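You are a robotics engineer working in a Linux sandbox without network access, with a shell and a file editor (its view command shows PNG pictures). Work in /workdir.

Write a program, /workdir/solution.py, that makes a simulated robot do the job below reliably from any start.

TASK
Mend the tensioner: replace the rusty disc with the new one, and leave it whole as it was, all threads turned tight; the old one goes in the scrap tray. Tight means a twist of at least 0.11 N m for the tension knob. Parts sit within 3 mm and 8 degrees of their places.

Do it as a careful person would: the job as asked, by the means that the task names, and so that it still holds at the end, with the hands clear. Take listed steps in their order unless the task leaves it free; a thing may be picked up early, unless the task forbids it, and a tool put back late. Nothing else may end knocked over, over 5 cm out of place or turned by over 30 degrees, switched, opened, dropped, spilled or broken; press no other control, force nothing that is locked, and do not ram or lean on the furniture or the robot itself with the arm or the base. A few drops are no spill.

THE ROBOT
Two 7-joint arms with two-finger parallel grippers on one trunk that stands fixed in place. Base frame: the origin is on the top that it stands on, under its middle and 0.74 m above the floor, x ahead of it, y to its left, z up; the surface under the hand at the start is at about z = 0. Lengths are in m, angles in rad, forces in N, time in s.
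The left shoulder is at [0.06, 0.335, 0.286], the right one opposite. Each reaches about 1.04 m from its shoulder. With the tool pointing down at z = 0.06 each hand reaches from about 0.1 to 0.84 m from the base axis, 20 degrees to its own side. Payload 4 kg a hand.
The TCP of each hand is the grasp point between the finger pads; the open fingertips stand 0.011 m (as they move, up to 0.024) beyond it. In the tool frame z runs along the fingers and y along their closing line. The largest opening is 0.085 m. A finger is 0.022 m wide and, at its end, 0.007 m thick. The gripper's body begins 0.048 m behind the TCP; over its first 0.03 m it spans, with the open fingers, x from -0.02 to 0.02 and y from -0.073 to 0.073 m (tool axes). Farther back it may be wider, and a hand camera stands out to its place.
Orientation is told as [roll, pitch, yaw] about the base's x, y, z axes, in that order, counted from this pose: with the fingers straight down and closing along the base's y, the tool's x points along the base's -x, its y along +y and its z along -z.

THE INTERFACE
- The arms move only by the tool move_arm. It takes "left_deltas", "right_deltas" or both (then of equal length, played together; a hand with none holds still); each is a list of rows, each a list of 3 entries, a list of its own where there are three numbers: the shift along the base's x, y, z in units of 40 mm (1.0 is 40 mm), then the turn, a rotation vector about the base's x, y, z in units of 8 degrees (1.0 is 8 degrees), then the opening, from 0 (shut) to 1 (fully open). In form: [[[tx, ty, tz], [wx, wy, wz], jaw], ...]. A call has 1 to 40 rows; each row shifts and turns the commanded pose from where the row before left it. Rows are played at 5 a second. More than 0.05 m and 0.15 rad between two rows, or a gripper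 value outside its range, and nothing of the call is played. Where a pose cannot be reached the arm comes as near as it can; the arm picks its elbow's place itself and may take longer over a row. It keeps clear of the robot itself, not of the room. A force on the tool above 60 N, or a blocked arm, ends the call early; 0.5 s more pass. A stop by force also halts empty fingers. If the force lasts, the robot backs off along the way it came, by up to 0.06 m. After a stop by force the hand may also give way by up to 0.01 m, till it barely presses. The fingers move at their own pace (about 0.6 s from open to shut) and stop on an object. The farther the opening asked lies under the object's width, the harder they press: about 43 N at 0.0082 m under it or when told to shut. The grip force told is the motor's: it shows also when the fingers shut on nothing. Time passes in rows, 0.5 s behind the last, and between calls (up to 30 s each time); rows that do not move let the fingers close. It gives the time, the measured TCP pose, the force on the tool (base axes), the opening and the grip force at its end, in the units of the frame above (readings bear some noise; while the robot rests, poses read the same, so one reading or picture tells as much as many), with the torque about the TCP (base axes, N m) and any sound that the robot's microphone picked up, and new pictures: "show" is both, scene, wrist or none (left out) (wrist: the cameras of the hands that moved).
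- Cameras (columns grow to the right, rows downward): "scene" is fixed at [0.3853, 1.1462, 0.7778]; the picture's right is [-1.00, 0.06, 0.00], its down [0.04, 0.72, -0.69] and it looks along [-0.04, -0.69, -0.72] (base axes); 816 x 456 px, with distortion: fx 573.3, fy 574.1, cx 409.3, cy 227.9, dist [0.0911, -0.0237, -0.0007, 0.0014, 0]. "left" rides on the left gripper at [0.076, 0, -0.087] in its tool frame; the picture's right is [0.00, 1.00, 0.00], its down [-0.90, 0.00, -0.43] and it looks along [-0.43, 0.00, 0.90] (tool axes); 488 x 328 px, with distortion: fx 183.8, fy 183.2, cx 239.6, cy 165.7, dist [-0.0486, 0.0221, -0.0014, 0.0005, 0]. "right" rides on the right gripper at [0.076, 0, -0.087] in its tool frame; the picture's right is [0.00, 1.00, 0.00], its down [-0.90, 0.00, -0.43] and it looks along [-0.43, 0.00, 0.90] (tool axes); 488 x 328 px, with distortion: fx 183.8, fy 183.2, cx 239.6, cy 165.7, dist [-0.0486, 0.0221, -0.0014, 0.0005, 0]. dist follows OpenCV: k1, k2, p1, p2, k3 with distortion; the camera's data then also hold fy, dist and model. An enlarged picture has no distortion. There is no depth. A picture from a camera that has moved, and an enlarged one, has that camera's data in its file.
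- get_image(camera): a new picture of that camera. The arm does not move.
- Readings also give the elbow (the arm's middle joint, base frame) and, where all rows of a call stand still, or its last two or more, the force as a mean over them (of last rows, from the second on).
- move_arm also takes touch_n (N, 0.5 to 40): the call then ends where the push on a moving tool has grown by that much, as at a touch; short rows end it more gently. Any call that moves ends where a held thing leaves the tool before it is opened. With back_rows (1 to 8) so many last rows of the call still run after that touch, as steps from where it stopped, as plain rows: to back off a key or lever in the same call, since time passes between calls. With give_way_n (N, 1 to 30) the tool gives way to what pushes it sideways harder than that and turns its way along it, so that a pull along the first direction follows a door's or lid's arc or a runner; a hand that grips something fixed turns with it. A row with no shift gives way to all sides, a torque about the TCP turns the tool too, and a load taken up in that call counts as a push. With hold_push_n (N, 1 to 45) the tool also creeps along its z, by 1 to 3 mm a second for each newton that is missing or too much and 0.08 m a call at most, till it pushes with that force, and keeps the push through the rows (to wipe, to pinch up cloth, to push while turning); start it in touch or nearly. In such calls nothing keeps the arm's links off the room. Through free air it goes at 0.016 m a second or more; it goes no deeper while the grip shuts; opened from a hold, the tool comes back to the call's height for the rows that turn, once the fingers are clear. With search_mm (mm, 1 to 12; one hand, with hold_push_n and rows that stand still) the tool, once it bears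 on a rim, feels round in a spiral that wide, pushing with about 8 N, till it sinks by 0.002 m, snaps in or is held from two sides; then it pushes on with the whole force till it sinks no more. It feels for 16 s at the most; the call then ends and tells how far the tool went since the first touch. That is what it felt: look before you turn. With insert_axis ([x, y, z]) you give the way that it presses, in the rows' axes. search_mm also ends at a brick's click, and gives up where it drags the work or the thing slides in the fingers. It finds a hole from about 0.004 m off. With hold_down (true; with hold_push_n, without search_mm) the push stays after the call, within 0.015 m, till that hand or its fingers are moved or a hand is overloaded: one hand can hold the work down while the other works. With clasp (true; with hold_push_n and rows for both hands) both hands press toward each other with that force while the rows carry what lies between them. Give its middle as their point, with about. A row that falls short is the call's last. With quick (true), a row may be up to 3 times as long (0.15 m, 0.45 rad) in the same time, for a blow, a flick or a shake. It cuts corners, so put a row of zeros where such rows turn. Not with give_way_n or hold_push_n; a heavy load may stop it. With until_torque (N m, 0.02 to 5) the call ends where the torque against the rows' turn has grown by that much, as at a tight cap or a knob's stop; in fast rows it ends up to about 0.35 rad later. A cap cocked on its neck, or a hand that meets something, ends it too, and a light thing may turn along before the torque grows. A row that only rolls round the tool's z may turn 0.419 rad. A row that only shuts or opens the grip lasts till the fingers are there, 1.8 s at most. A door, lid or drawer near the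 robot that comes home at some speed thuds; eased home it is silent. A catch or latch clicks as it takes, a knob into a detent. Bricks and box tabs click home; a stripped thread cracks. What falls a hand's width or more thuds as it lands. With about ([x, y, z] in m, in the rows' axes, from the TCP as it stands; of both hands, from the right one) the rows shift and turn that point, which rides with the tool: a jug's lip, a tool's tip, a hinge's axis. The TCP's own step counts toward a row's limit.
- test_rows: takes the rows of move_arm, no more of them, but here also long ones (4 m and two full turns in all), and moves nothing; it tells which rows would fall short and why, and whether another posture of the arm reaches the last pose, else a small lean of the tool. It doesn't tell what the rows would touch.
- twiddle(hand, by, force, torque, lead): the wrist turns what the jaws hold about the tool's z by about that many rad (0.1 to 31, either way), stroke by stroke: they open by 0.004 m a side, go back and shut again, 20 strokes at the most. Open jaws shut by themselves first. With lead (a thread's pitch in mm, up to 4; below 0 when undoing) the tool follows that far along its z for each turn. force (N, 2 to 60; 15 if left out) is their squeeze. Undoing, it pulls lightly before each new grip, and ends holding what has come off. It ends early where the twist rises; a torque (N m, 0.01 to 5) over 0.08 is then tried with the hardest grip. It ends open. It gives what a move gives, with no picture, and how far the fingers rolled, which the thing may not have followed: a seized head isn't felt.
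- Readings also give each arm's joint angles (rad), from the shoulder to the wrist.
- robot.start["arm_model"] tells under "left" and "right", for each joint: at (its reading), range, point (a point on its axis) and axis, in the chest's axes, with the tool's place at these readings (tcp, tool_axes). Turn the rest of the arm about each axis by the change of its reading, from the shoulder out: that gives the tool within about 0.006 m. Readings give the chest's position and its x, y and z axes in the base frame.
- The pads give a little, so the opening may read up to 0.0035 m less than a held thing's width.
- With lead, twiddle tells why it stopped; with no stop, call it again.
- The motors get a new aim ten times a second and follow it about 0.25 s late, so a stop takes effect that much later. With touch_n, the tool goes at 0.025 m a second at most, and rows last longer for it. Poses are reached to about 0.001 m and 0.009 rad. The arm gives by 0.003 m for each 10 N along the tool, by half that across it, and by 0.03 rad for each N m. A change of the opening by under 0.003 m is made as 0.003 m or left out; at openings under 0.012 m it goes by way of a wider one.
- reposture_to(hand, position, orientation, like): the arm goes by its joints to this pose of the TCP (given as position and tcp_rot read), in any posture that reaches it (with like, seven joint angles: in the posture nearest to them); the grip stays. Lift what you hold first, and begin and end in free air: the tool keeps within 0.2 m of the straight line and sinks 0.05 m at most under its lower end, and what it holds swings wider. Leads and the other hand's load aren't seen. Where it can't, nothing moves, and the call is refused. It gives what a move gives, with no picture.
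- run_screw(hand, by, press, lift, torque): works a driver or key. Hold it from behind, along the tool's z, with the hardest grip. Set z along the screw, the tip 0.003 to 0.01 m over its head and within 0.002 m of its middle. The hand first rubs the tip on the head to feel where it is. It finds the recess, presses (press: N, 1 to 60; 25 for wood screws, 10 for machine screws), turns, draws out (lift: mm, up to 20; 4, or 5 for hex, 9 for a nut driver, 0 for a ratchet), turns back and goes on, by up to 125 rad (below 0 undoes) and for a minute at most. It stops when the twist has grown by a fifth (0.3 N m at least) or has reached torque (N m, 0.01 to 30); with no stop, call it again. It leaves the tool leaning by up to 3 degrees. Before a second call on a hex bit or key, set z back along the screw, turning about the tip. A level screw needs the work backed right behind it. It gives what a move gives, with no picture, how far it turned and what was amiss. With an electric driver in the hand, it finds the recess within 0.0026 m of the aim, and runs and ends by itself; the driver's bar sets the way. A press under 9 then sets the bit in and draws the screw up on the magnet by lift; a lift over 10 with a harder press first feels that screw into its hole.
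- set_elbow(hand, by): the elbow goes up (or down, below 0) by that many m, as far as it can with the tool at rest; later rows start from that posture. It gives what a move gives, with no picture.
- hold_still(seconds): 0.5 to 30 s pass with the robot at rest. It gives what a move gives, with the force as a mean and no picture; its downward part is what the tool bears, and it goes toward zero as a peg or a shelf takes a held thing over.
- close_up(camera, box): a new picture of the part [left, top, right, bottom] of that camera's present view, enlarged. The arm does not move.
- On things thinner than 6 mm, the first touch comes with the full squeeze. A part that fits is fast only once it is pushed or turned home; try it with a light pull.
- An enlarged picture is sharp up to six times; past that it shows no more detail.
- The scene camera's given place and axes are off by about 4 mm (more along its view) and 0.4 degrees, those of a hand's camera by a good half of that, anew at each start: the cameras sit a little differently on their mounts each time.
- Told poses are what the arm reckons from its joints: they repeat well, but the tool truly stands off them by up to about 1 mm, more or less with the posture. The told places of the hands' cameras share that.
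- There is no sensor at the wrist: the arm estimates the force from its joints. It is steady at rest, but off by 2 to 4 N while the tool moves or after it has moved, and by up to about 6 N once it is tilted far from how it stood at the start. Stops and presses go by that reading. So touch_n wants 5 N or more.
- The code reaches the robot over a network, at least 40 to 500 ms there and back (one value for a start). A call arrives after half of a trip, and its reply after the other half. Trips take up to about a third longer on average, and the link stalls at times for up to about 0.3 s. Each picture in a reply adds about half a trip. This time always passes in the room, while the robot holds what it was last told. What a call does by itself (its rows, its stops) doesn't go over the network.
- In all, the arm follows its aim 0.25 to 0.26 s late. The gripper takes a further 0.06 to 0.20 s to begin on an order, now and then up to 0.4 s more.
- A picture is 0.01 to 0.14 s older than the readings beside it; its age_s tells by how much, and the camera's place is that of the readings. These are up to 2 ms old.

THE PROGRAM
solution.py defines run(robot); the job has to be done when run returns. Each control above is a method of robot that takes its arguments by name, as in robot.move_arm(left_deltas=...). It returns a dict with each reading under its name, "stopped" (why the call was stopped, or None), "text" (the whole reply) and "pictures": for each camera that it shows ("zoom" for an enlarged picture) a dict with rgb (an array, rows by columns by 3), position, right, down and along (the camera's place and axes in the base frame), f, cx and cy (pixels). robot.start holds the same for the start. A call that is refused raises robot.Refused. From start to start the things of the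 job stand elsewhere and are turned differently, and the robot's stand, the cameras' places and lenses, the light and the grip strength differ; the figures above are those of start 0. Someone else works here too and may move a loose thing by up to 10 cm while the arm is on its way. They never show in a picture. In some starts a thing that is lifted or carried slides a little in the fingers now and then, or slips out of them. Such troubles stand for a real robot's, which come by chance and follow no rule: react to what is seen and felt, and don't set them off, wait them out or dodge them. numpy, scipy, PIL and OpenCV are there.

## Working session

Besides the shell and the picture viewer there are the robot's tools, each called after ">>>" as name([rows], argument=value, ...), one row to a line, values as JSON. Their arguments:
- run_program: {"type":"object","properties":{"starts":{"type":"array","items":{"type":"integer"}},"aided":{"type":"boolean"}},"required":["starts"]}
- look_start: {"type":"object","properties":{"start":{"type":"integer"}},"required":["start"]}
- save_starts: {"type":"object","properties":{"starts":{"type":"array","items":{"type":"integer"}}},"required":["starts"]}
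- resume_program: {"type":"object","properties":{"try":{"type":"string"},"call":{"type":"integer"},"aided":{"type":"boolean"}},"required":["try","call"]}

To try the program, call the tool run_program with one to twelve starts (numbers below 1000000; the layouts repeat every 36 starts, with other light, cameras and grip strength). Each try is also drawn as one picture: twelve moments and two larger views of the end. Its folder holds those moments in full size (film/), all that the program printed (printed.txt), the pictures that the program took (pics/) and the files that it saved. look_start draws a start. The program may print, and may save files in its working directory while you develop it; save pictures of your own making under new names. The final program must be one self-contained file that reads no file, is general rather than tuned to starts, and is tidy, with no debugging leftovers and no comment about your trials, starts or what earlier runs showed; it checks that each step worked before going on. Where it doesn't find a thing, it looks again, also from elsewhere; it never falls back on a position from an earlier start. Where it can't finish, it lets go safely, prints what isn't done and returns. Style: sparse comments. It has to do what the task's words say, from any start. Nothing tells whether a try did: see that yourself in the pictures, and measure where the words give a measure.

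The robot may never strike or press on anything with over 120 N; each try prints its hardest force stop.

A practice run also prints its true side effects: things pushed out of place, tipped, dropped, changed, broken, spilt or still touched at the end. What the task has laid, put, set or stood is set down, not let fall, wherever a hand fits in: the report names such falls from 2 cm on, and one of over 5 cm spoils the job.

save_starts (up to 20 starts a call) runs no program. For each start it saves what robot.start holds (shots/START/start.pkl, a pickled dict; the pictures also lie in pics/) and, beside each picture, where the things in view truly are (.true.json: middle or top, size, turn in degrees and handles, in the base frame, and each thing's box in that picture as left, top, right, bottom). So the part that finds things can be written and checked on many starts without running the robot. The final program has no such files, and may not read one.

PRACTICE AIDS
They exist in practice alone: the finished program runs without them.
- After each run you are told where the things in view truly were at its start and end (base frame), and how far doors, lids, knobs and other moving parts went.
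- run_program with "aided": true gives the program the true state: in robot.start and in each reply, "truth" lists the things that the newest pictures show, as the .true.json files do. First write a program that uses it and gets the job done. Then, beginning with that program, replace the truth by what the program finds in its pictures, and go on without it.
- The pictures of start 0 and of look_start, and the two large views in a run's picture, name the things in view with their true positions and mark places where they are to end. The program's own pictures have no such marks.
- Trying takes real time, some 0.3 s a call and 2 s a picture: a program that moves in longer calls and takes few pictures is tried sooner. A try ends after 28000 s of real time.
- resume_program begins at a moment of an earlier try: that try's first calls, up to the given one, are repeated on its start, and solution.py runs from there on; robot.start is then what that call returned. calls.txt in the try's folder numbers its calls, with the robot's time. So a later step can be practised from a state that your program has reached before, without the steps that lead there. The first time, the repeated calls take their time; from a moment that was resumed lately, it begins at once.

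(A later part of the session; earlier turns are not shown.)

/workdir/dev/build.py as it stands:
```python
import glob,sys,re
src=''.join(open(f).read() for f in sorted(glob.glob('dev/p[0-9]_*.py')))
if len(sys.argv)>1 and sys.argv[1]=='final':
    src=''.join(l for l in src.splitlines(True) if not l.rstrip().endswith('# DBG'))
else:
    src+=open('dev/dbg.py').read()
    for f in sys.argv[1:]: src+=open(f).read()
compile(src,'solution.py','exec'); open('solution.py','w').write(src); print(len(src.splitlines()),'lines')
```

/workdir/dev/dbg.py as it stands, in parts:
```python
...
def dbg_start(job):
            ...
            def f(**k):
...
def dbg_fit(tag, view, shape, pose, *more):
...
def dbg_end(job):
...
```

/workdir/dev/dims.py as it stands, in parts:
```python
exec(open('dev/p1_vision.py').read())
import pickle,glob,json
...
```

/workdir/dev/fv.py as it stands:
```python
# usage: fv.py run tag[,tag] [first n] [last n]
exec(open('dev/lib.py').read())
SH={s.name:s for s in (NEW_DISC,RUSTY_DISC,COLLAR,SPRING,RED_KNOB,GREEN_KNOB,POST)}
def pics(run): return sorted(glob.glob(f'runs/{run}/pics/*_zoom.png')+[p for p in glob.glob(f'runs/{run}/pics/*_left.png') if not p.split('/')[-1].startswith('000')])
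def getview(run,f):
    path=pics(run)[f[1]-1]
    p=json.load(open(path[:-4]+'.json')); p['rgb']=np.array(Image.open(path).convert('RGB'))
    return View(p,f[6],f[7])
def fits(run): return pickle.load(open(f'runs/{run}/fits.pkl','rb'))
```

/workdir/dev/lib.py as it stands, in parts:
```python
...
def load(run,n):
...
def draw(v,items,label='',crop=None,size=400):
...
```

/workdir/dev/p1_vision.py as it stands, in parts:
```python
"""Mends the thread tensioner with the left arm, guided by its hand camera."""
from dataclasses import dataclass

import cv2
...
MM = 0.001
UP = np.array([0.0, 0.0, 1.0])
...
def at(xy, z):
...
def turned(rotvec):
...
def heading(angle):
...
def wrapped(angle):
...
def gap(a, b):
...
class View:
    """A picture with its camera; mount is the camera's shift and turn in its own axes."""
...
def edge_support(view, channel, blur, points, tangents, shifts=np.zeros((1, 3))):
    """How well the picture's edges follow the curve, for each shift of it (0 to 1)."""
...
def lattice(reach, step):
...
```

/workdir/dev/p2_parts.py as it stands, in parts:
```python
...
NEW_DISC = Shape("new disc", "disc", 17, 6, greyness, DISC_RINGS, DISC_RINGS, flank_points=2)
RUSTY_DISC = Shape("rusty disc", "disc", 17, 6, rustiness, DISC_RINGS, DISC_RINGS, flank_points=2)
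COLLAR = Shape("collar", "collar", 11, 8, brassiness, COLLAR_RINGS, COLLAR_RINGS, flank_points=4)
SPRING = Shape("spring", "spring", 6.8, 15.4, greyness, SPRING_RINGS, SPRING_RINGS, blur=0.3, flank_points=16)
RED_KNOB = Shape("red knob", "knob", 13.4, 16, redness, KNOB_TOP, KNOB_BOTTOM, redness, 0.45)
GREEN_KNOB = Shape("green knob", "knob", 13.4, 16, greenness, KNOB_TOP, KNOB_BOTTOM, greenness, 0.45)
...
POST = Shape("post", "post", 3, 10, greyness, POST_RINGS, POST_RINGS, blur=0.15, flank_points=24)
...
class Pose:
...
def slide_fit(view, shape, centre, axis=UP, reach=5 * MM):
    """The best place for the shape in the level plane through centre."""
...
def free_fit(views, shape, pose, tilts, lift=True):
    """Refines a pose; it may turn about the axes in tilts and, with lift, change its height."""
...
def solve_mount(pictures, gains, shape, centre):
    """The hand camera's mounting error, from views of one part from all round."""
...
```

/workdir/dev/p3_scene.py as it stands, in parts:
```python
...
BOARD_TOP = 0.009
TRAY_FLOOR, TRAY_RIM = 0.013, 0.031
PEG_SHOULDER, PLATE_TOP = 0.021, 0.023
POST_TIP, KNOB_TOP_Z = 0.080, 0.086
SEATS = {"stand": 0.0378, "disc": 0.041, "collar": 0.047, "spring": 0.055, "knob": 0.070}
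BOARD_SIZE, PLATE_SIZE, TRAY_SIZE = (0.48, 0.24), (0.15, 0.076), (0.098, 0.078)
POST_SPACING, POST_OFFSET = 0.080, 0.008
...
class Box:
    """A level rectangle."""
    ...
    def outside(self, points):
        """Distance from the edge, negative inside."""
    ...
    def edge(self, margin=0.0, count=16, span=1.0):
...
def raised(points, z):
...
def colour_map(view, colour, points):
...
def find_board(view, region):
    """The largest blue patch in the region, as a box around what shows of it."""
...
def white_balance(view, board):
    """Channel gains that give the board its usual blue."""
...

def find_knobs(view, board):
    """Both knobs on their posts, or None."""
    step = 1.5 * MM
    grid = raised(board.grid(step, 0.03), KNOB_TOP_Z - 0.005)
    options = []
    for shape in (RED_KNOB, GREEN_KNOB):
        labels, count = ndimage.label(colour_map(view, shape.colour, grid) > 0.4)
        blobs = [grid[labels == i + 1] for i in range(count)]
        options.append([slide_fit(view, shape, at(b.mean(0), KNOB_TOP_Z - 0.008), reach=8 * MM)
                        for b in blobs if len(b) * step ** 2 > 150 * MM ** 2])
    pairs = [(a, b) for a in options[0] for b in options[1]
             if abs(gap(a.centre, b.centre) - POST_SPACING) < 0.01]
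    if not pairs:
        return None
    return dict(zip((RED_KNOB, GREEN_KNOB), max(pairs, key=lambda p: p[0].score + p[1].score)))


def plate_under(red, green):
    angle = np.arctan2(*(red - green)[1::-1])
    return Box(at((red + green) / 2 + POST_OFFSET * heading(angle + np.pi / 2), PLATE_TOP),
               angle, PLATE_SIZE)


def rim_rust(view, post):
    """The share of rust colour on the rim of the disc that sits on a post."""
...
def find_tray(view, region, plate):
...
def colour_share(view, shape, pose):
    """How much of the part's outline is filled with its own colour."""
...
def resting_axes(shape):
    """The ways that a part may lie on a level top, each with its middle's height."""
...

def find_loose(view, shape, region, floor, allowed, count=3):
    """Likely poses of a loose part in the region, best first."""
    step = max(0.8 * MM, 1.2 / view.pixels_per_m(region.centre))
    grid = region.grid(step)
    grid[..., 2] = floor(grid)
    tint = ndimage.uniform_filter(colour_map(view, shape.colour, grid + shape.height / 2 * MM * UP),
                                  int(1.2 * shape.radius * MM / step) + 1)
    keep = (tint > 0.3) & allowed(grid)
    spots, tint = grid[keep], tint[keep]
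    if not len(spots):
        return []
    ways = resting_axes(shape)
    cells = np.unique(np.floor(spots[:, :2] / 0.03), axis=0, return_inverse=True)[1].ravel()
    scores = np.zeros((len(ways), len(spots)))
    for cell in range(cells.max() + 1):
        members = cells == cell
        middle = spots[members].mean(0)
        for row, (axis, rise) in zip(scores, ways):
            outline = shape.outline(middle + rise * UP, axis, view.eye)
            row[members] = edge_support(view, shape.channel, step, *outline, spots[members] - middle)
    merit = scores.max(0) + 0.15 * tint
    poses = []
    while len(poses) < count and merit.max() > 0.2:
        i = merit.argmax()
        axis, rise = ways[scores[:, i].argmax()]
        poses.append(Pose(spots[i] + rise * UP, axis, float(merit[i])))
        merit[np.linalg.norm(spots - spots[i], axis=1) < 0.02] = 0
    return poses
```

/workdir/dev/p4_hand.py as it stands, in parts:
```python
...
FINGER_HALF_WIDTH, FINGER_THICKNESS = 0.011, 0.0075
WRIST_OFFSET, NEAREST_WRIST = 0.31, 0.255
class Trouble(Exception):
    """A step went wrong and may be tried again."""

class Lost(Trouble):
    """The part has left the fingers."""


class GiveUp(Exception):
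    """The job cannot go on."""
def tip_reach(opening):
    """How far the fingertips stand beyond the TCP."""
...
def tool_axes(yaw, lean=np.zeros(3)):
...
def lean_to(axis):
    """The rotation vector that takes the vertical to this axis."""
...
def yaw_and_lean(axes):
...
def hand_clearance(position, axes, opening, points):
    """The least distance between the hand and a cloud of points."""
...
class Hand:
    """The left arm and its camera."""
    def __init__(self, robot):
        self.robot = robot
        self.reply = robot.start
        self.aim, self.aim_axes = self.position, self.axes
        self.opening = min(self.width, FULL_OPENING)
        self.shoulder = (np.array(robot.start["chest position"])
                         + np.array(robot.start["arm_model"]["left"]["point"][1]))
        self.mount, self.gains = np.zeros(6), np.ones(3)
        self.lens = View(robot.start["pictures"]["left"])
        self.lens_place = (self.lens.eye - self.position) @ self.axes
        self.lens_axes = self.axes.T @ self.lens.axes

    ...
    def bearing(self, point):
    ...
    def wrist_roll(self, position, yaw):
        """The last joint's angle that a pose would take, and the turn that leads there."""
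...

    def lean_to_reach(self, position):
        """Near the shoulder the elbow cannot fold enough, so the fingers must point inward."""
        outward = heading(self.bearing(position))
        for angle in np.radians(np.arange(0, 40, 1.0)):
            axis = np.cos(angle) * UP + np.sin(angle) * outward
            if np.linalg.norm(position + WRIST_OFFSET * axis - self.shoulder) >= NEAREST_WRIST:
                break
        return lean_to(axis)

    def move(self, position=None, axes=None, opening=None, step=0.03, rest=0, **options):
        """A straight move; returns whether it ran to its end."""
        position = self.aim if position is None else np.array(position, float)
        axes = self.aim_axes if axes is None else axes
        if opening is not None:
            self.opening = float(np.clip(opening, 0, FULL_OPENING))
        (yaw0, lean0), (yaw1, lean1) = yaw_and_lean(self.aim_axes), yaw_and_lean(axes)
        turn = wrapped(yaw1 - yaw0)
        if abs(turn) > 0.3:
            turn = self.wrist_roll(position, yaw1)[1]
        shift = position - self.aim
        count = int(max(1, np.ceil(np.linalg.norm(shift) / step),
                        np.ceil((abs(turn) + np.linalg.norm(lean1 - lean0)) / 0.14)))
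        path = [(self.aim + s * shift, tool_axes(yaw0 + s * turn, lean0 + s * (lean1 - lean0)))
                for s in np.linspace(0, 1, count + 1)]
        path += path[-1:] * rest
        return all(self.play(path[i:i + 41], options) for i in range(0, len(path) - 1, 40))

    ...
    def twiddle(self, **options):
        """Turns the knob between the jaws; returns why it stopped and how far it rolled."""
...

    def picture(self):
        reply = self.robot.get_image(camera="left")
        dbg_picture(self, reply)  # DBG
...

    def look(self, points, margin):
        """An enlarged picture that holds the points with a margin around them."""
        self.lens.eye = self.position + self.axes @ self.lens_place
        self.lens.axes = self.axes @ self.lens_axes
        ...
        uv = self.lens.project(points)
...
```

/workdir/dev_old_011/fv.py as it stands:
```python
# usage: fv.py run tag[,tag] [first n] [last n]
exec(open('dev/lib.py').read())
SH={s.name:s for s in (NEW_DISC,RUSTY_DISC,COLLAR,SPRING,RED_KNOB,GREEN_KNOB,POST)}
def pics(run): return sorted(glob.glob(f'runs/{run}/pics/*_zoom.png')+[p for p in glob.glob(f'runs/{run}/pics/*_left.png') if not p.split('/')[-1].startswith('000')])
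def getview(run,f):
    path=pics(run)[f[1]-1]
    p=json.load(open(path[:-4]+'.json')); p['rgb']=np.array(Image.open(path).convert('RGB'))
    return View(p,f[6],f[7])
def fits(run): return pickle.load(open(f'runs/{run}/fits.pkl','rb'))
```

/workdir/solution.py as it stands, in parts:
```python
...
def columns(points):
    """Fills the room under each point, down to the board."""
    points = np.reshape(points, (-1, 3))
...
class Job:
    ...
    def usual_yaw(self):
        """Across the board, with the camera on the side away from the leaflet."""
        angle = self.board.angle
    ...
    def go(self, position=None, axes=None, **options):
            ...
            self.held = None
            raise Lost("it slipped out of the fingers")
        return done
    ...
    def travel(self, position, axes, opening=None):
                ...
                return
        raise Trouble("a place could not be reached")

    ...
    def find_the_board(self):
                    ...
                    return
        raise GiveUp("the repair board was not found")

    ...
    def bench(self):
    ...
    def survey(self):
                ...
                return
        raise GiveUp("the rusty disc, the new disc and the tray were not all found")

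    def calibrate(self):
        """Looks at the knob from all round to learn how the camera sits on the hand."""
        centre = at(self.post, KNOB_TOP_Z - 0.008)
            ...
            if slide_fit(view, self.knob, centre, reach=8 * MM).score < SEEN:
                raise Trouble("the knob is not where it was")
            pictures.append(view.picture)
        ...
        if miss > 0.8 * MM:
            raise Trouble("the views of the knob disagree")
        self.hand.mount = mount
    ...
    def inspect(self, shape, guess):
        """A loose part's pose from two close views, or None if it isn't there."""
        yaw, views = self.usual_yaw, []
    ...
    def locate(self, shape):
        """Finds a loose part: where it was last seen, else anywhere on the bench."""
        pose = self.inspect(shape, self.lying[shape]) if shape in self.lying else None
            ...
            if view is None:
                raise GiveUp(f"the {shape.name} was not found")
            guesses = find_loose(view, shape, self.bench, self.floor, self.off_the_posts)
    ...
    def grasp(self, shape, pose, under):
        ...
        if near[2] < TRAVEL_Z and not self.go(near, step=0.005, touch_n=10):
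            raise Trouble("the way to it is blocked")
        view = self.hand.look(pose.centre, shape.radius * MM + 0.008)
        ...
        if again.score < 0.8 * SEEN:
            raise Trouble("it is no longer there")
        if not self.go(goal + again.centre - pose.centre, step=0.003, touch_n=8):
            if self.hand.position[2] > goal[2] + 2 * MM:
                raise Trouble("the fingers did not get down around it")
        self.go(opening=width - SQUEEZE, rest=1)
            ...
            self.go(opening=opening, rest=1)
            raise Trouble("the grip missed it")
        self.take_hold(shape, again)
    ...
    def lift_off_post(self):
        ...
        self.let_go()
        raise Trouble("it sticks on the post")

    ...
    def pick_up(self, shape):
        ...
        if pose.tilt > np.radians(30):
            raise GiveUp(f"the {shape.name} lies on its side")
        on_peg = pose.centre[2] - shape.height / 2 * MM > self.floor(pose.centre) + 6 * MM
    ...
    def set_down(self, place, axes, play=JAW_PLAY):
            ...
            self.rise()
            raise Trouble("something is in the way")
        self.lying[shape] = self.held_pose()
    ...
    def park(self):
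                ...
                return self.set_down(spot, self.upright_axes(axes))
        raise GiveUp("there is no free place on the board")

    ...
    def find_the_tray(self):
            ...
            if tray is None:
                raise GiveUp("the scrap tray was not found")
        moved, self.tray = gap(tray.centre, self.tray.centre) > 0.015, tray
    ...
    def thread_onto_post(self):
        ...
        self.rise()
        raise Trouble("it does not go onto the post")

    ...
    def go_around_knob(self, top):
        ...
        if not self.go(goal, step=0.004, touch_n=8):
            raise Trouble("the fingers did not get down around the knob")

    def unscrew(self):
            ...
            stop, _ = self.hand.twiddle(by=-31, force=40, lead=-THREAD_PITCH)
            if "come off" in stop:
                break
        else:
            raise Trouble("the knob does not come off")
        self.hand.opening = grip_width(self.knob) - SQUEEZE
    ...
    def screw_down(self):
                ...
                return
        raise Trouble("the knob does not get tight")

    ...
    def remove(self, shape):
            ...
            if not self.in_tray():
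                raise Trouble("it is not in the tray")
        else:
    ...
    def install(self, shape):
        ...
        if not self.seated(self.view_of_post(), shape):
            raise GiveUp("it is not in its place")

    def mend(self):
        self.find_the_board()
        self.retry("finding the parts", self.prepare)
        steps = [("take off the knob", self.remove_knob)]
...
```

```bash
cd /workdir && python3 - <<'E'
p='dev/p3_scene.py'; s=open(p).read()
old=s[s.index('def find_knobs'):s.index('def plate_under')]
new='''def raised_knobs(view, shape, region):
    """Poses of whatever shows this knob's colour at the height of a knob on its post."""
    step = 1.5 * MM
    grid = raised(region.grid(step), KNOB_TOP_Z - 0.005)
    labels, count = ndimage.label(colour_map(view, shape.colour, grid) > 0.4)
    blobs = [grid[labels == i + 1] for i in range(count)]
    return [slide_fit(view, shape, at(b.mean(0), KNOB_TOP_Z - 0.008), reach=8 * MM)
            for b in blobs if len(b) * step ** 2 > 150 * MM ** 2]


def find_knobs(view, region):
    """Both knobs on their posts, or None."""
    reds, greens = (raised_knobs(view, shape, region) for shape in (RED_KNOB, GREEN_KNOB))
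    pairs = [(a, b) for a in reds for b in greens
             if abs(gap(a.centre, b.centre) - POST_SPACING) < 0.01]
    if not pairs:
        return None
    return dict(zip((RED_KNOB, GREEN_KNOB), max(pairs, key=lambda p: p[0].score + p[1].score)))


def seat(shape, post):
    return at(post, SEATS[shape.kind] + shape.height / 2 * MM)


def find_post_beside(view, other_post):
    """The likeliest place of one post, given the other."""
    places = [other_post + POST_SPACING * heading(a) for a in np.radians(np.arange(0, 360, 6))]
    return max((slide_fit(view, shape, seat(shape, place), reach=4 * MM)
                for shape in (DISC_RIM, STAND) for place in places), key=lambda p: p.score)


'''
s=s.replace(old,new)
open(p,'w').write(s)
E
cat > dev/p5_job.py <<'E'


TRAVEL_Z, OVERVIEW_Z = 0.128, 0.30
JAW_PLAY, SQUEEZE, LONGEST_SLIDE = 0.012, 0.009, 0.015
THREAD_PITCH, THREAD_LENGTH, TIGHT_TORQUE = 1.0, 0.006, 0.28
PICK_LEAN, PUT_LEAN = np.radians(15), np.radians(55)
SEEN = 0.3


def grip_width(shape):
    return 2 * min(shape.radius, 13 if shape.kind == "knob" else np.inf) * MM


def half_height(shape, axis):
    """How far a part reaches under its middle."""
    upright = min(abs(axis[2]), 1.0)
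    return (shape.height / 2 * upright + shape.radius * np.sqrt(1 - upright ** 2)) * MM


def columns(points):
    """Fills the room under each point, down to the board."""
    points = np.reshape(points, (-1, 3))
    return np.vstack([raised(points, BOARD_TOP + s * (points[:, 2] - BOARD_TOP))
                      for s in np.linspace(0.1, 1, 8)])


def hoop(centre, radius, z):
    return np.array([at(centre, z) + radius * heading(a) for a in np.arange(16) * np.pi / 8])


class Job:
    def __init__(self, robot):
        self.robot = robot
        self.hand = Hand(robot)
        self.board = self.plate = self.tray = self.peg = None
        self.knob = self.other_knob = self.post = self.other_post = None
        self.lying = {}
        self.held = self.in_hand = None

    # Getting about

    @property
    def usual_yaw(self):
        """Across the board, with the camera on the side away from the leaflet."""
        angle = self.board.angle
        if np.cos(angle - self.hand.bearing(self.board.centre)) < 0:
            angle += np.pi
        return wrapped(angle - np.pi / 2)

    def go(self, position=None, axes=None, **options):
        if self.held:
            options.setdefault("step", 0.018)
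        done = self.hand.move(position, axes, **options)
        if self.held and self.hand.width < grip_width(self.held) - 0.6 * SQUEEZE:
            self.held = None
            self.hand.move(opening=self.hand.width + SQUEEZE + JAW_PLAY)
            raise Trouble("it slipped out of the fingers")
        return done

    def rise(self, z=TRAVEL_Z):
        if self.hand.aim[2] < z - 0.004:
            self.go(at(self.hand.aim, z), step=0.015)

    def travel(self, position, axes, opening=None):
        """Up, then straight to a place at or over the travelling height."""
        self.rise()
        for _ in range(3):
            if self.go(position, axes, opening=opening):
                return
        raise Trouble("a place could not be reached")

    def feel_down(self, z, step, touch_n):
        """Sinks to a height or until a second stop confirms a contact; returns the height."""
        for _ in range(6):
            before = self.hand.position[2]
            if self.go(at(self.hand.aim, z), step=step, touch_n=touch_n):
                break
            if before - self.hand.position[2] < 0.5 * MM:
                break
            step = min(step, 2 * MM)
        return self.hand.position[2]

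    def obstacles(self, without=None):
        parts = [self.plate.edge(count=24)[0], self.plate.grid(0.012).reshape(-1, 3),
                 self.tray.edge(count=20)[0], hoop(self.other_post, 0.016, KNOB_TOP_Z)]
        if without is None or without in self.lying:
            parts += [hoop(self.post, 0.016, SEATS["spring"]), hoop(self.post, 0.007, POST_TIP)]
        if without is not NEW_DISC or gap(self.lying[NEW_DISC].centre, self.peg) > 0.015:
            parts.append(hoop(self.peg, 0.008, PEG_SHOULDER + 0.01))
        parts += [hoop(p.centre, s.radius * MM, p.centre[2] + half_height(s, p.axis))
                  for s, p in self.lying.items() if s is not without]
        return columns(np.vstack(parts))

    def clearest(self, options, tips, width, points):
        """Of these tool axes, those that suit best with the fingertips at a place."""
        def merit(axes):
            position, yaw = tips - tip_reach(width) * axes[:, 2], yaw_and_lean(axes)[0]
            clear = min(hand_clearance(position + rise * UP, axes, width + JAW_PLAY, points)
                        for rise in (0.0, 0.02))
            strained = (abs(self.hand.wrist_roll(position, yaw)[0]) > 2.85
                        or not self.hand.can_fold(position, axes))
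            return min(clear, 8 * MM) / MM - abs(wrapped(yaw - self.usual_yaw)) - 10 * strained

        return max(options, key=merit)

    def all_round(self, axis=UP):
        return [tool_axes(self.usual_yaw + a, lean_to(axis))
                for a in np.radians(np.arange(-180, 180, 10))]

    # Finding things

    def find_the_board(self):
        region = Box(at(self.hand.shoulder + [0.35, 0.15, 0], BOARD_TOP), 0.0, (1.1, 1.1))
        seen = [find_board(View(self.robot.start["pictures"][c]), region) for c in ("left", "scene")]
        places = [b.centre for b in sorted(filter(None, seen), key=lambda b: -np.prod(b.size))]
        places += [self.hand.shoulder + 0.4 * heading(a) for a in (0.6, 1.1)]
        for place in places:
            for _ in range(3):
                self.travel(at(place, OVERVIEW_Z), tool_axes(self.hand.bearing(place) - 1.2))
                view = self.hand.picture()
                board = find_board(view, region)
                if board is None:
                    break
                place = board.centre
                if np.abs(np.array(board.size) - BOARD_SIZE).max() < 0.04:
                    self.board = Box(board.centre, board.angle, BOARD_SIZE)
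                    self.hand.gains = white_balance(view, board)
                    return
        raise GiveUp("the repair board was not found")

    def overviews(self):
        """Pictures of the whole board, each from another place and showing more around it."""
        for aside, ahead, margin in ((0, 0, 0.025), (0.07, 0.03, 0.06), (-0.04, -0.03, 0.12)):
            yaw = self.usual_yaw
            place = self.board.centre + aside * heading(yaw + np.pi / 2) + ahead * heading(yaw)
            self.travel(at(place, OVERVIEW_Z), tool_axes(yaw))
            around = Box(self.board.centre, self.board.angle,
                         tuple(np.array(BOARD_SIZE) + 0.05 + 2 * margin))
            yield self.hand.look(self.board.edge()[0], margin), around

    def floor(self, points):
        z = np.where(self.board.outside(points) < 0, BOARD_TOP, 0.0)
        z = np.where(self.plate.outside(points) < 0, PLATE_TOP, z)
        return np.where(self.tray.outside(points) < 0, TRAY_FLOOR, z)

    def off_the_posts(self, points):
        return np.min([np.linalg.norm((points - p)[..., :2], axis=-1)
                       for p in (self.post, self.other_post)], axis=0) > 0.014

    def place_posts(self, post, other_post):
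        self.post, self.other_post = at(post, 0), at(other_post, 0)
        posts = {self.knob: self.post, self.other_knob: self.other_post}
        self.plate = plate_under(posts[RED_KNOB], posts[GREEN_KNOB])

    def survey(self):
        for view, region in self.overviews():
            knobs = find_knobs(view, region)
            if knobs is None:
                continue
            rust = {shape: rim_rust(view, pose.centre) for shape, pose in knobs.items()}
            self.other_knob, self.knob = sorted(rust, key=rust.get)
            self.place_posts(knobs[self.knob].centre, knobs[self.other_knob].centre)
            self.tray = find_tray(view, region, self.plate)
            discs = find_loose(view, NEW_DISC, region, lambda p: PEG_SHOULDER,
                               lambda p: self.plate.outside(p) > 0)
            dbg('survey', rust.values(), self.post, self.tray, discs[:1])  # DBG
            if (rust[self.knob] > rust[self.other_knob] + 0.15 and self.tray
                    and discs and discs[0].score > 0.4):
                self.lying[NEW_DISC], self.peg = discs[0], discs[0].centre
                return
        raise GiveUp("the rusty disc, the new disc and the tray were not all found")

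    def calibrate(self):
        """Looks at the knob from all round to learn how the camera sits on the hand."""
        centre = seat(self.knob, self.post)
        pictures = []
        for turn, ahead, aside in ((0, 0.04, 0.045), (0, 0.04, -0.045), (-2.2, 0, 0),
                                   (-1.1, 0, 0), (0.8, 0, 0), (0, 0, 0)):
            yaw = self.usual_yaw + turn
            place = self.post + ahead * heading(yaw) + aside * heading(yaw + np.pi / 2)
            self.travel(at(place, TRAVEL_Z), tool_axes(yaw), 0.05)
            view = self.hand.look(centre, 0.024)
            if slide_fit(view, self.knob, centre, reach=8 * MM).score < SEEN:
                raise Trouble("the knob is not where it was")
            pictures.append(view.picture)
        mount, centre, miss = solve_mount(pictures, self.hand.gains, self.knob, centre)
        dbg('mount', mount * 1000, 'miss', miss * 1000, centre * 1000)  # DBG
        if miss > 0.8 * MM:
            raise Trouble("the views of the knob disagree")
        self.hand.mount = mount
        self.place_posts(centre, self.other_post + centre - self.post)

    def look_at_post(self):
        """Measures where the post stands and returns the picture."""
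        yaw, overviews = self.usual_yaw, self.overviews()
        while True:
            self.travel(at(self.post + 0.015 * heading(yaw), TRAVEL_Z), tool_axes(yaw),
                        None if self.held else 0.05)
            view = self.hand.look([seat(STAND, self.post), at(self.post, POST_TIP)], 0.024)
            foot = max((slide_fit(view, s, seat(s, self.post), reach=8 * MM)
                        for s in (DISC_RIM, STAND)), key=lambda p: p.score)
            tip = slide_fit(view, POST, at(foot.centre, POST_TIP - POST.height / 2 * MM),
                            reach=0.6 * MM)
            dbg_fit('post', view, POST, tip, foot)  # DBG
            if foot.score > SEEN:
                centre = (tip if tip.score > 0.2 else foot).centre
                self.place_posts(centre, self.other_post + centre - self.post)
                return view
            self.find_the_posts(overviews)

    def find_the_posts(self, overviews):
        for view, region in overviews:
            for other in sorted(raised_knobs(view, self.other_knob, region), key=lambda p: -p.score):
                post = find_post_beside(view, other.centre)
                dbg('posts', other, post)  # DBG
                if min(other.score, post.score) > 0.8 * SEEN:
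                    return self.place_posts(post.centre, other.centre)
        raise GiveUp("the tensioner was not found")

    def on_post(self, shape):
        """The part's pose if it sits on the post; the knob may stand higher on its thread."""
        view = self.look_at_post()
        centre = seat(shape, self.post)
        if shape is self.knob:
            lifts = np.arange(-3, 12, 0.25)[:, None] * MM * UP
            outline = shape.outline(centre, UP, view.eye)
            centre = centre + lifts[edge_support(view, shape.channel, 0.8 * MM, *outline, lifts).argmax()]
        pose = slide_fit(view, shape, centre, reach=1.2 * MM)
        share = colour_share(view, shape, pose)
        dbg_fit('seated', view, shape, pose, share)  # DBG
        return pose if pose.score > SEEN and share > 0.3 else None

    def inspect(self, shape, guess):
        """A loose part's pose from two close views, or None if it isn't there."""
        yaw, views = self.usual_yaw, []
        for ahead in (0.055, -0.03):
            place = at(guess.centre + ahead * heading(yaw), TRAVEL_Z)
            self.travel(place, tool_axes(yaw, self.hand.lean_to_reach(place)), 0.06)
            views.append(self.hand.look(guess.centre, shape.radius * MM + 0.018))
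        levels = set(self.floor(hoop(guess.centre, 0.006, 0)))
        if shape is NEW_DISC and gap(guess.centre, self.peg) < 0.015:
            levels = {PEG_SHOULDER}
        pose = resting_fit(views, shape, guess.centre, levels)
        share = colour_share(views[0], shape, pose)
        dbg_fit('inspect', views[0], shape, pose, share)  # DBG
        dbg_fit('inspect', views[1], shape, pose, share)  # DBG
        return pose if pose.score > SEEN and share > 0.4 else None

    def locate(self, shape):
        """Finds a loose part: where it was last seen, else anywhere on the bench."""
        pose = self.inspect(shape, self.lying.pop(shape)) if shape in self.lying else None
        overviews = self.overviews()
        while pose is None:
            view, region = next(overviews, (None, None))
            if view is None:
                raise GiveUp(f"the {shape.name} was not found")
            guesses = find_loose(view, shape, region, self.floor, self.off_the_posts)
            dbg('guesses', shape.name, guesses)  # DBG
            pose = next(filter(None, (self.inspect(shape, g) for g in guesses)), None)
        self.lying[shape] = pose
        return pose

    def look_at_tray(self):
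        """Measures where the tray stands and returns the picture."""
        overviews = self.overviews()
        for _ in range(5):
            place = at(self.tray.centre, TRAVEL_Z + 0.03)
            self.travel(place, tool_axes(self.usual_yaw, self.hand.lean_to_reach(place)))
            view = self.hand.look(self.tray.edge()[0], 0.02)
            tray = find_tray(view, Box(self.tray.centre, 0.0, (0.1, 0.1)), self.plate)
            dbg('tray', tray)  # DBG
            if tray and gap(tray.centre, self.tray.centre) < 0.015:
                self.tray = tray
                return view
            tray = tray or next(filter(None, (find_tray(*o, self.plate) for o in overviews)), None)
            if tray is None:
                break
            self.tray = tray
        raise GiveUp("the scrap tray was not found")

    def in_tray(self):
        view = self.look_at_tray()
        inside = Box(at(self.tray.centre, TRAY_FLOOR), self.tray.angle, TRAY_SIZE)
        poses = find_loose(view, RUSTY_DISC, inside, self.floor, lambda p: inside.outside(p) < -0.01)
        dbg('in tray', poses[:1])  # DBG
        return bool(poses) and poses[0].score > 0.45

    # Picking up

    def grasp(self, shape, pose, options, depth):
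        """Closes on a part, with the fingertips this far past its middle."""
        width = grip_width(shape)
        axes = self.clearest(options, pose.centre + depth * options[0][:, 2], width,
                             self.obstacles(shape))
        goal = pose.centre + (depth - tip_reach(width)) * axes[:, 2]
        self.travel(at(goal, TRAVEL_Z), axes, width + JAW_PLAY)
        near = goal[2] + 2 * half_height(shape, pose.axis) + 0.006
        if near < TRAVEL_Z and self.feel_down(near, 0.005, 10) > near + 3 * MM:
            raise Trouble("the way to it is blocked")
        again = self.refit(shape, pose, 4 * MM)
        if again.score < 0.8 * SEEN:
            raise Trouble("it is no longer there")
        goal += again.centre - pose.centre
        self.go(at(goal, self.hand.aim[2] - 2 * MM))
        if self.feel_down(goal[2], 0.003, 8) > goal[2] + 2 * MM:
            raise Trouble("the fingers did not get down around it")
        self.go(opening=width - SQUEEZE, rest=1)
        if abs(self.hand.width - width) > 3 * MM:
            self.go(opening=width + JAW_PLAY, rest=1)
            raise Trouble("the grip missed it")
        self.take_hold(shape, self.refit(shape, again, 2.5 * MM))

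    def refit(self, shape, pose, reach):
        view = self.hand.look(pose.centre, shape.radius * MM + 0.008)
        pose = slide_fit(view, shape, pose.centre, pose.axis, reach)
        dbg_fit('near', view, shape, pose)  # DBG
        return pose

    def take_hold(self, shape, pose):
        self.held = shape
        self.in_hand = Pose((pose.centre - self.hand.position) @ self.hand.axes,
                            pose.axis @ self.hand.axes)
        self.lying.pop(shape, None)

    def let_go(self, play=JAW_PLAY):
        width, self.held = grip_width(self.held), None
        self.go(opening=width + play, rest=1)

    def lift_off_post(self):
        for _ in range(3):
            if self.go(at(self.hand.aim, TRAVEL_Z), step=0.004, touch_n=10):
                return
            self.go(self.hand.aim - 2 * MM * UP)
        self.let_go()
        raise Trouble("it sticks on the post")

    def take_from_post(self, shape, pose):
        past = 0.5 if shape.kind == "disc" else -1.8
        self.grasp(shape, pose, self.all_round(), (shape.height / 2 + past) * MM)
        self.lift_off_post()

    def pick_up(self, shape):
        for _ in range(4):
            pose = self.locate(shape)
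            if pose.tilt < np.radians(35):
                break
            self.stand_up(shape, pose)
        else:
            raise Trouble("it does not stand upright")
        raised_by = pose.centre[2] - shape.height / 2 * MM - self.floor(pose.centre)
        past = 0.5 if raised_by > 6 * MM else -1.5
        self.grasp(shape, pose, self.all_round(pose.axis), (shape.height / 2 + past) * MM)
        self.go(self.hand.aim + 0.015 * pose.axis, step=0.004)
        self.rise()

    def stand_up(self, shape, pose):
        raise GiveUp(f"the {shape.name} lies on its side")

    # Setting down

    def set_down(self, place, axes, play=JAW_PLAY):
        """Lowers the held part till it touches, which is sooner if it has slid in the fingers."""
        shape, width = self.held, grip_width(self.held)
        offset, axis = axes @ self.in_hand.centre, axes @ self.in_hand.axis
        corners = np.array([[x * FINGER_HALF_WIDTH, y * (width / 2 + FINGER_THICKNESS), tip_reach(width)]
                            for x in (-1, 1) for y in (-1, 1)])
        fingers_touch = place[2] - (corners @ axes[2]).min()
        part_touches = max(fingers_touch, place[2] + half_height(shape, axis) - offset[2])
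        self.travel(at(place - offset, TRAVEL_Z), axes)
        self.feel_down(part_touches + 0.008, 0.005, 10)
        if self.feel_down(fingers_touch - 0.004, 0.001, 6) > part_touches + LONGEST_SLIDE:
            self.rise()
            raise Trouble("something is in the way")
        self.lying[shape] = Pose(at(self.hand.position + offset, place[2] + half_height(shape, axis)), axis)
        self.let_go(play)
        self.go(self.hand.aim - 0.03 * axes[:, 2], step=0.01)

    def parking_places(self):
        spots = self.board.grid(0.008, -0.03).reshape(-1, 3)
        points = self.obstacles()[:, :2]
        room = np.array([np.linalg.norm(points - s[:2], axis=1).min() for s in spots])
        cost = (np.linalg.norm((spots - self.post)[:, :2], axis=1)
                + 8 * np.maximum(0.048 - room, 0)
                + 2 * np.maximum(0.05 + self.board.outside(spots), 0)
                + 8 * np.maximum(0.27 - np.linalg.norm((spots - self.hand.shoulder)[:, :2], axis=1), 0))
        while cost.min() < 1:
            spot = spots[cost.argmin()]
            cost[np.linalg.norm(spots - spot, axis=1) < 0.04] = np.inf
            yield spot

    def park(self):
        for spot in self.parking_places():
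            axes = self.clearest(self.all_round(), spot, grip_width(self.held), self.obstacles())
            self.travel(at(spot, TRAVEL_Z), axes)
            patch = spot + lattice(0.018, 0.002)
            clear = colour_map(self.hand.look(spot, 0.035), blueness, patch).mean()
            dbg('park', spot, clear)  # DBG
            if clear > 0.5:
                return self.set_down(spot, axes)
        raise GiveUp("there is no free place on the board")

    def discard(self):
        self.look_at_tray()
        place, width = at(self.tray.centre, TRAY_FLOOR), grip_width(self.held)
        axis = turned(self.hand.lean_to_reach(place + tip_reach(width) * UP)) @ UP
        axes = self.clearest(self.all_round(axis), place + 0.005 * UP, width, self.obstacles())
        self.set_down(place, axes, 0.008)

    def put_on_post(self):
        """Lowers the held part down the post; if it won't go, it is laid aside for a new grip."""
        shape, axes = self.held, tool_axes(self.usual_yaw)
        offset = axes @ self.in_hand.centre
        at_tip = POST_TIP + shape.height / 2 * MM - offset[2]
        at_seat = seat(shape, self.post)[2] - offset[2]
        home = at_tip - 2 * MM if shape is self.knob else at_seat + LONGEST_SLIDE
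        for attempt in range(3):
            self.look_at_post()
            self.go(at(self.post - offset, TRAVEL_Z), axes, step=0.008)
            self.feel_down(at_tip + 0.004, 0.004, 8)
            self.go(at(self.post - offset, self.hand.aim[2]))
            if self.feel_down(at_tip - 0.0035, 0.001, 6) < at_tip - 2 * MM:
                self.feel_down(at_seat - 0.003, 0.002, 7)
            dbg('thread', attempt, (self.hand.position - at(self.post - offset, at_seat)) * 1000, (at_tip - at_seat) * 1000)  # DBG
            if self.hand.position[2] < home:
                return self.let_go()
            self.lift_off_post()
        self.park()
        raise Trouble("it does not go onto the post")

    # The thread

    def knob_grip_height(self, centre_z):
        return centre_z + (1.5 - self.knob.height / 2) * MM + tip_reach(grip_width(self.knob))

    def go_around_knob(self, pose):
        z = self.knob_grip_height(pose.centre[2])
        self.travel(at(self.post, TRAVEL_Z), tool_axes(self.usual_yaw),
                    grip_width(self.knob) + JAW_PLAY)
        if self.feel_down(z, 0.004, 8) > z + 3 * MM:
            raise Trouble("the fingers did not get down around the knob")

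    def turn_knob(self, pose, way, **options):
        """Turns the knob on and on, keeping the hand level with it; yields each stop and roll."""
        self.go_around_knob(pose)
        z, lowest = pose.centre[2], seat(self.knob, self.post)[2]
        for _ in range(6):
            stop, rolled = self.hand.twiddle(by=31 * way, lead=THREAD_PITCH * way, **options)
            z = np.clip(z - way * rolled / (2 * np.pi) * THREAD_PITCH * MM, lowest, lowest + THREAD_LENGTH)
            yield stop, rolled
            if abs(self.hand.position[2] - self.knob_grip_height(z)) > 2 * MM:
                self.go(at(self.hand.aim, self.knob_grip_height(z)), step=0.003, touch_n=8)

    def unscrew(self, pose):
        if not any("come off" in stop for stop, _ in self.turn_knob(pose, -1, force=40)):
            raise Trouble("the knob does not come off")
        self.hand.opening = grip_width(self.knob) - SQUEEZE
        self.take_hold(self.knob, Pose(self.hand.position - self.knob_grip_height(0) * UP, UP))
        self.lift_off_post()

    def screw_down(self, pose):
        """The knob counts as tight once a second try at the full torque no longer moves it."""
        was_firm = False
        for stop, rolled in self.turn_knob(pose, 1, force=25, torque=TIGHT_TORQUE):
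            if was_firm and "torque" in stop and rolled < 0.3:
                return
            was_firm = "torque" in stop
        raise Trouble("the knob does not get tight")

    # The steps

    def prepare(self):
        self.survey()
        self.calibrate()

    def take_off(self, shape):
        """Leaves the part in the hand, unless it has fallen off the post already."""
        if not self.held:
            pose = self.on_post(shape)
            if pose is None:
                self.locate(shape)
            elif shape is self.knob:
                self.unscrew(pose)
            else:
                self.take_from_post(shape, pose)

    def lay_aside(self, shape):
        self.take_off(shape)
        if self.held:
            self.park()

    def scrap(self):
        self.take_off(RUSTY_DISC)
        if not self.held and self.tray.outside(self.lying[RUSTY_DISC].centre) > -0.012:
            self.pick_up(RUSTY_DISC)
        if self.held:
            self.discard()
        if not self.in_tray():
            raise Trouble("it is not in the tray")

    def put_on(self, shape):
        if not self.held:
            pose = None if shape in self.lying else self.on_post(shape)
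            if pose:
                return pose
            self.pick_up(shape)
        self.put_on_post()
        pose = self.on_post(shape)
        if pose is None:
            raise Trouble("it is not in its place")
        return pose

    def tighten(self):
        self.screw_down(self.put_on(self.knob))
        pose = self.on_post(self.knob)
        if pose is None:
            raise Trouble("it is not in its place")
        if pose.centre[2] > seat(self.knob, self.post)[2] + 3 * MM:
            self.unscrew(pose)
            self.park()
            raise Trouble("it jammed before it was down")

    def steps(self):
        return [("finding the parts", self.prepare),
                ("taking off the knob", lambda: self.lay_aside(self.knob)),
                ("taking off the spring", lambda: self.lay_aside(SPRING)),
                ("taking off the collar", lambda: self.lay_aside(COLLAR)),
                ("scrapping the rusty disc", self.scrap),
                ("putting on the new disc", lambda: self.put_on(NEW_DISC)),
                ("putting on the collar", lambda: self.put_on(COLLAR)),
                ("putting on the spring", lambda: self.put_on(SPRING)),
                ("tightening the knob", self.tighten)]

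    def attempt(self, name, step, tries=6):
        for _ in range(tries):
            try:
                return step()
            except (Trouble, self.robot.Refused) as trouble:
                print(f"{name}: {trouble}")
                dbg('TROUBLE', name, trouble)  # DBG
        raise GiveUp(f"{name} failed {tries} times")

    def withdraw(self):
        """Sets down what is still held and lifts the hand clear."""
        for action in (self.park, self.let_go):
            with suppress(Trouble, GiveUp, self.robot.Refused):
                if self.held:
                    action()
        with suppress(self.robot.Refused):
            self.rise(0.2)


def run(robot):
    job = Job(robot)
    dbg_start(job)  # DBG
    steps = job.steps()
    try:
        job.attempt("finding the board", job.find_the_board)
        while steps:
            dbg('STEP', steps[0][0])  # DBG
            job.attempt(*steps[0])
            steps.pop(0)
        print("Done: the new disc is in, the knob is tight and the rusty disc is in the tray.")
    except GiveUp as reason:
        print(f"Stopped, as {reason}. Not done: {', '.join(name for name, _ in steps)}.")
    job.withdraw()
    dbg_end(job)  # DBG
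E
python3 - <<'E'
p='dev/p1_vision.py'; s=open(p).read()
s=s.replace("from dataclasses import dataclass\n","from contextlib import suppress\nfrom dataclasses import dataclass\n")
open(p,'w').write(s)
p='dev/p4_hand.py'; s=open(p).read()
s=s.replace('''class Lost(Trouble):
    """The part has left the fingers."""


''','')
old=s[s.index('    def lean_to_reach'):s.index('    def move(')]
new='''    def can_fold(self, position, axes):
        return np.linalg.norm(position - WRIST_OFFSET * axes[:, 2] - self.shoulder) >= NEAREST_WRIST

    def lean_to_reach(self, position):
        """Near the shoulder the elbow cannot fold enough, so the fingers must point inward."""
        pivot = heading(self.bearing(position) + np.pi / 2)
        for angle in np.radians(np.arange(0, 40, 1.0)):
            if self.can_fold(position, tool_axes(0.0, angle * pivot)):
                break
        return angle * pivot

'''
s=s.replace(old,new)
open(p,'w').write(s)
p='dev/p3_scene.py'; s=open(p).read()
s=s.replace('''def find_loose(''','''def resting_fit(views, shape, guess, levels):
    """The pose of a part that rests on one of these levels or leans on something."""
    def support(pose):
        return np.mean([edge_support(v, shape.channel, 0.5 * MM,
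                                     *shape.outline(pose.centre, pose.axis, v.eye)) for v in views])

    tried = sorted((slide_fit(views[0], shape, at(guess, level + rise), axis, 12 * MM)
                    for level in levels for axis, rise in resting_axes(shape)), key=support)
    resting = max((free_fit(views, shape, pose, [UP] if pose.tilt > 1 else [], lift=False)
                   for pose in tried[-3:]), key=lambda p: p.score)
    leaning = free_fit(views, shape, resting, np.linalg.svd(resting.axis[None])[2][1:])
    dbg('resting', resting, 'leaning', leaning)  # DBG
    return leaning if leaning.score > resting.score + 0.06 else resting


def find_loose(''')
open(p,'w').write(s)
E
cat > /tmp/a.py <<'E'
exec(open('dev/fv.py').read())
def dbg(*a): global last; last=a
for run in ['011_start0','011_start1','011_start4','011_start10','011_start21','011_start34']:
    F=[f for f in fits(run) if f[0]=='inspect']
    for a,b in zip(F[::2],F[1::2]):
        vs=[getview(run,a),getview(run,b)]; s=SH[a[2]]
        names = {'new disc': 'disc', 'collar': 'pressure collar', 'spring': 'tension spring', 'red knob': 'tension knob', 'rusty disc': 'rusty disc'}
        t=min([t for t in a[10] if t['name']==names[s.name]],key=lambda t:np.linalg.norm(t['centre']-a[3]))
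        t0=time.time(); p=resting_fit(vs,s,a[3]+[0.002,-0.002,0],{PEG_SHOULDER if s is NEW_DISC else BOARD_TOP})
        print(run[9:],s.name,'rest %.2f lean %.2f tilt %.0f/%.0f true %s'%(last[1].score,last[3].score,np.degrees(last[3].tilt),np.degrees(p.tilt),t['tilt']),np.round((p.centre-t['centre'])*1000,1),'%.1fs'%(time.time()-t0))
E
python3 /tmp/a.py
```

```text
0 new disc rest 0.50 lean 0.54 tilt 3/0 true 0 [ 1.3 -1.1  0. ] 0.5s
0 collar rest 0.60 lean 0.61 tilt 3/0 true 0 [ 1.  -1.1  0. ] 1.0s
0 spring rest 0.49 lean 0.50 tilt 4/0 true 0 [-0.  -1.2 -0.3] 0.9s
0 red knob rest 0.44 lean 0.47 tilt 2/0 true 0 [ 0.7 -1.6  0. ] 0.6s
1 new disc rest 0.45 lean 0.54 tilt 9/9 true 11 [ 0.4 -0.8 -1.4] 0.4s
1 collar rest 0.61 lean 0.62 tilt 1/0 true 0 [ 0.1 -0.8  0. ] 1.0s
4 new disc rest 0.54 lean 0.56 tilt 2/0 true 0 [0.1 0.6 0. ] 0.4s
4 collar rest 0.61 lean 0.60 tilt 3/0 true 0 [-0.2  0.3  0. ] 1.0s
4 spring rest 0.47 lean 0.52 tilt 4/0 true 0 [ 0.4  0.3 -0.3] 0.9s
4 red knob rest 0.42 lean 0.45 tilt 2/0 true 0 [0.2 0.5 0. ] 0.6s
10 new disc rest 0.53 lean 0.55 tilt 2/0 true 0 [ 0.1 -0.1  0. ] 0.4s
10 collar rest 0.59 lean 0.60 tilt 2/0 true 0 [0.3 0.2 0. ] 1.1s
10 spring rest 0.34 lean 0.45 tilt 5/5 true 0 [ 1.5 -1.5 -5.2] 0.9s
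10 red knob rest 0.39 lean 0.45 tilt 2/0 true 0 [ 0.6 -1.1  0. ] 0.6s
21 new disc rest 0.40 lean 0.53 tilt 12/12 true 13 [-0.4 -0.2  0.1] 0.6s
21 collar rest 0.60 lean 0.62 tilt 3/0 true 0 [-0.4 -0.7  0. ] 1.0s
21 collar rest 0.03 lean 0.03 tilt 89/90 true 0 [32.1 89.3  7. ] 1.2s
21 collar rest 0.59 lean 0.61 tilt 2/0 true 0 [-0.2 -1.3  0. ] 1.1s
34 new disc rest 0.42 lean 0.52 tilt 9/9 true 11 [-0.5 -0.5 -0.6] 0.5s
34 collar rest 0.61 lean 0.62 tilt 2/0 true 0 [ 0.5 -0.5  0. ] 1.1s
```

```bash
cd /workdir && cat > /tmp/a.py <<'E'
exec(open('dev/fv.py').read())
ims=[]
for run in ['011_start0','011_start1','011_start4','011_start10','011_start21','011_start34']:
    F=[f for f in fits(run) if f[0]=='inspect']
    for a,b in zip(F[::2],F[1::2]):
        vs=[getview(run,a),getview(run,b)]; s=SH[a[2]]
        if s is NEW_DISC: continue
        c=at(a[3],BOARD_TOP+s.height/2*MM)
        P=[slide_fit(v,s,c,reach=5*MM) for v in vs]
        print(run[9:],s.name,'%.2f %.2f'%(P[0].score,P[1].score),np.round((P[1].centre-P[0].centre)*1000,1),[v.picture.get('age_s') for v in vs])
        if s is SPRING: ims+=[draw(v,[(s,p)],run[9:],crop=1.7,size=260) for v,p in zip(vs,P)]
grid(ims,6,260)
E
python3 /tmp/a.py
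```

```text
0 collar 0.66 0.59 [0.1 0.3 0. ] [0.048, 0.025]
0 spring 0.52 0.47 [ 0.  -0.2  0. ] [0.038, 0.039]
0 red knob 0.42 0.47 [ 0.3 -0.1  0. ] [0.036, 0.047]
1 collar 0.65 0.59 [-0.2  0.   0. ] [0.029, 0.031]
4 collar 0.64 0.57 [-0.1  0.1  0. ] [0.022, 0.026]
4 spring 0.51 0.43 [-0.  0.  0.] [0.029, 0.033]
4 red knob 0.40 0.46 [-0.4  0.5  0. ] [0.033, 0.037]
10 collar 0.66 0.62 [-0.4 -0.5  0. ] [0.118, 0.12]
10 spring 0.46 0.46 [-1.9 -0.   0. ] [0.13, 0.099]
10 red knob 0.40 0.47 [-0.7  1.2  0. ] [0.13, 0.116]
21 collar 0.65 0.59 [ 0.4 -0.1  0. ] [0.036, 0.023]
21 collar 0.02 0.03 [ 3.8 -0.5  0. ] [0.05, 0.026]
21 collar 0.63 0.60 [ 0.  -0.5  0. ] [0.029, 0.049]
34 collar 0.64 0.59 [-0.1 -0.2  0. ] [0.028, 0.051]
```

View /workdir/pics/a.png

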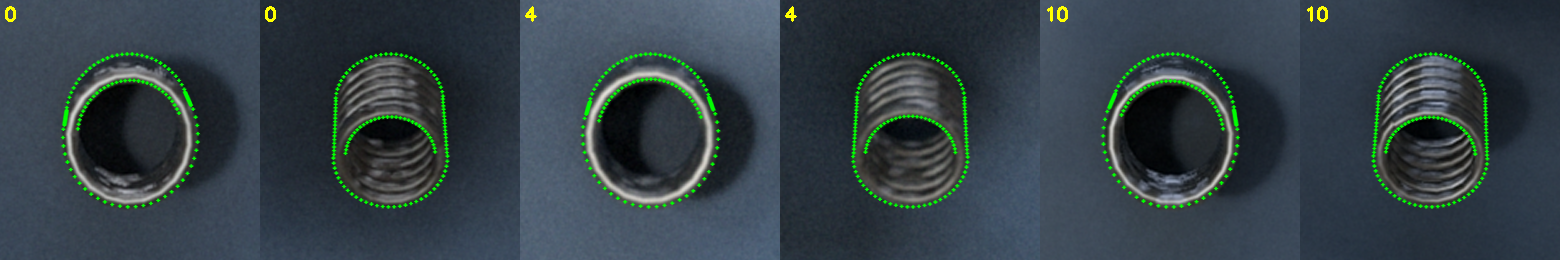

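```bash
cd /workdir && cat > /tmp/a.py <<'E'
exec(open('dev/fv.py').read())
for run in ['011_start0','011_start1','011_start4','011_start10','011_start21','011_start34']:
    D=[];tags=[]
    for f in fits(run):
        p=json.load(open(pics(run)[f[1]-1][:-4]+'.json'))
        D.append((np.array(p['position'])-f[8])@f[9]*1000); tags.append(f[0])
    D=np.array(D); D-=np.median(D,0)
    print(run,'age',p['age_s'],'rms',D.std(0),'max',np.abs(D).max(0),[ (tags[i],np.round(D[i],1).tolist()) for i in np.argsort(-np.abs(D).max(1))[:2]])
E
python3 /tmp/a.py; sed -n 1,12p runs/011_start10/calls.txt | cut -c1-200
```

```text
011_start0 age 0.027 rms [23.58  0.41  0.35] max [85.61  1.77  1.25] [('inspect', [-85.6, -0.3, 0.2]), ('inspect', [-85.3, 0.1, 0.3])]
011_start1 age 0.043 rms [20.06  0.27  0.28] max [85.31  0.65  0.85] [('inspect', [-85.3, 0.3, -0.5]), ('inspect', [-85.2, 0.6, 0.9])]
011_start4 age 0.034 rms [23.61  0.24  0.32] max [86.82  0.66  1.33] [('inspect', [-86.8, 0.6, -0.1]), ('inspect', [-86.2, 0.6, 0.2])]
011_start10 age 0.112 rms [21.25  0.27  0.36] max [86.26  1.01  1.53] [('inspect', [-86.3, 0.8, -0.2]), ('inspect', [-85.8, -1.0, 0.9])]
011_start21 age 0.031 rms [26.56  0.26  0.26] max [86.87  0.87  0.88] [('inspect', [-86.9, 0.2, 0.1]), ('inspect', [-85.6, -0.2, 0.0])]
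011_start34 age 0.021 rms [20.51  0.3   0.28] max [86.58  0.89  0.95] [('inspect', [-86.6, -0.5, 0.8]), ('inspect', [-85.3, 0.9, 0.4])]
1 1.9 s move_arm
2 1.9 s get_image
3 2.9 s move_arm
4 3.0 s close_up
5 6.1 s move_arm
6 6.1 s close_up
7 7.3 s move_arm
8 7.4 s close_up
9 11.2 s move_arm
10 11.2 s close_up
11 13.4 s move_arm
12 13.5 s close_up
```

```bash
cd /workdir && python3 - <<'E'
p='dev/p3_scene.py'; s=open(p).read()
s=s.replace('''    return leaning if leaning.score > resting.score + 0.06 else resting
''','''    lowest = min(levels) + min(rise for _, rise in resting_axes(shape)) - 2 * MM
    leans = leaning.axis @ resting.axis < np.cos(np.radians(6)) and leaning.centre[2] > lowest
    return leaning if leans and leaning.score > resting.score + 0.05 else resting
''')
open(p,'w').write(s)
p='dev/p4_hand.py'; s=open(p).read()
s=s.replace('''    def picture(self):
''','''    def settle(self):
        self.reply = self.robot.hold_still(seconds=0.5)

    def picture(self):
        self.settle()
''')
s=s.replace('''        self.lens.eye = self.position''','''        self.settle()
        self.lens.eye = self.position''')
open(p,'w').write(s)
E
python3 dev/build.py; python3 -m pyflakes solution.py 2>/dev/null | head
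```

```text
1277 lines
```

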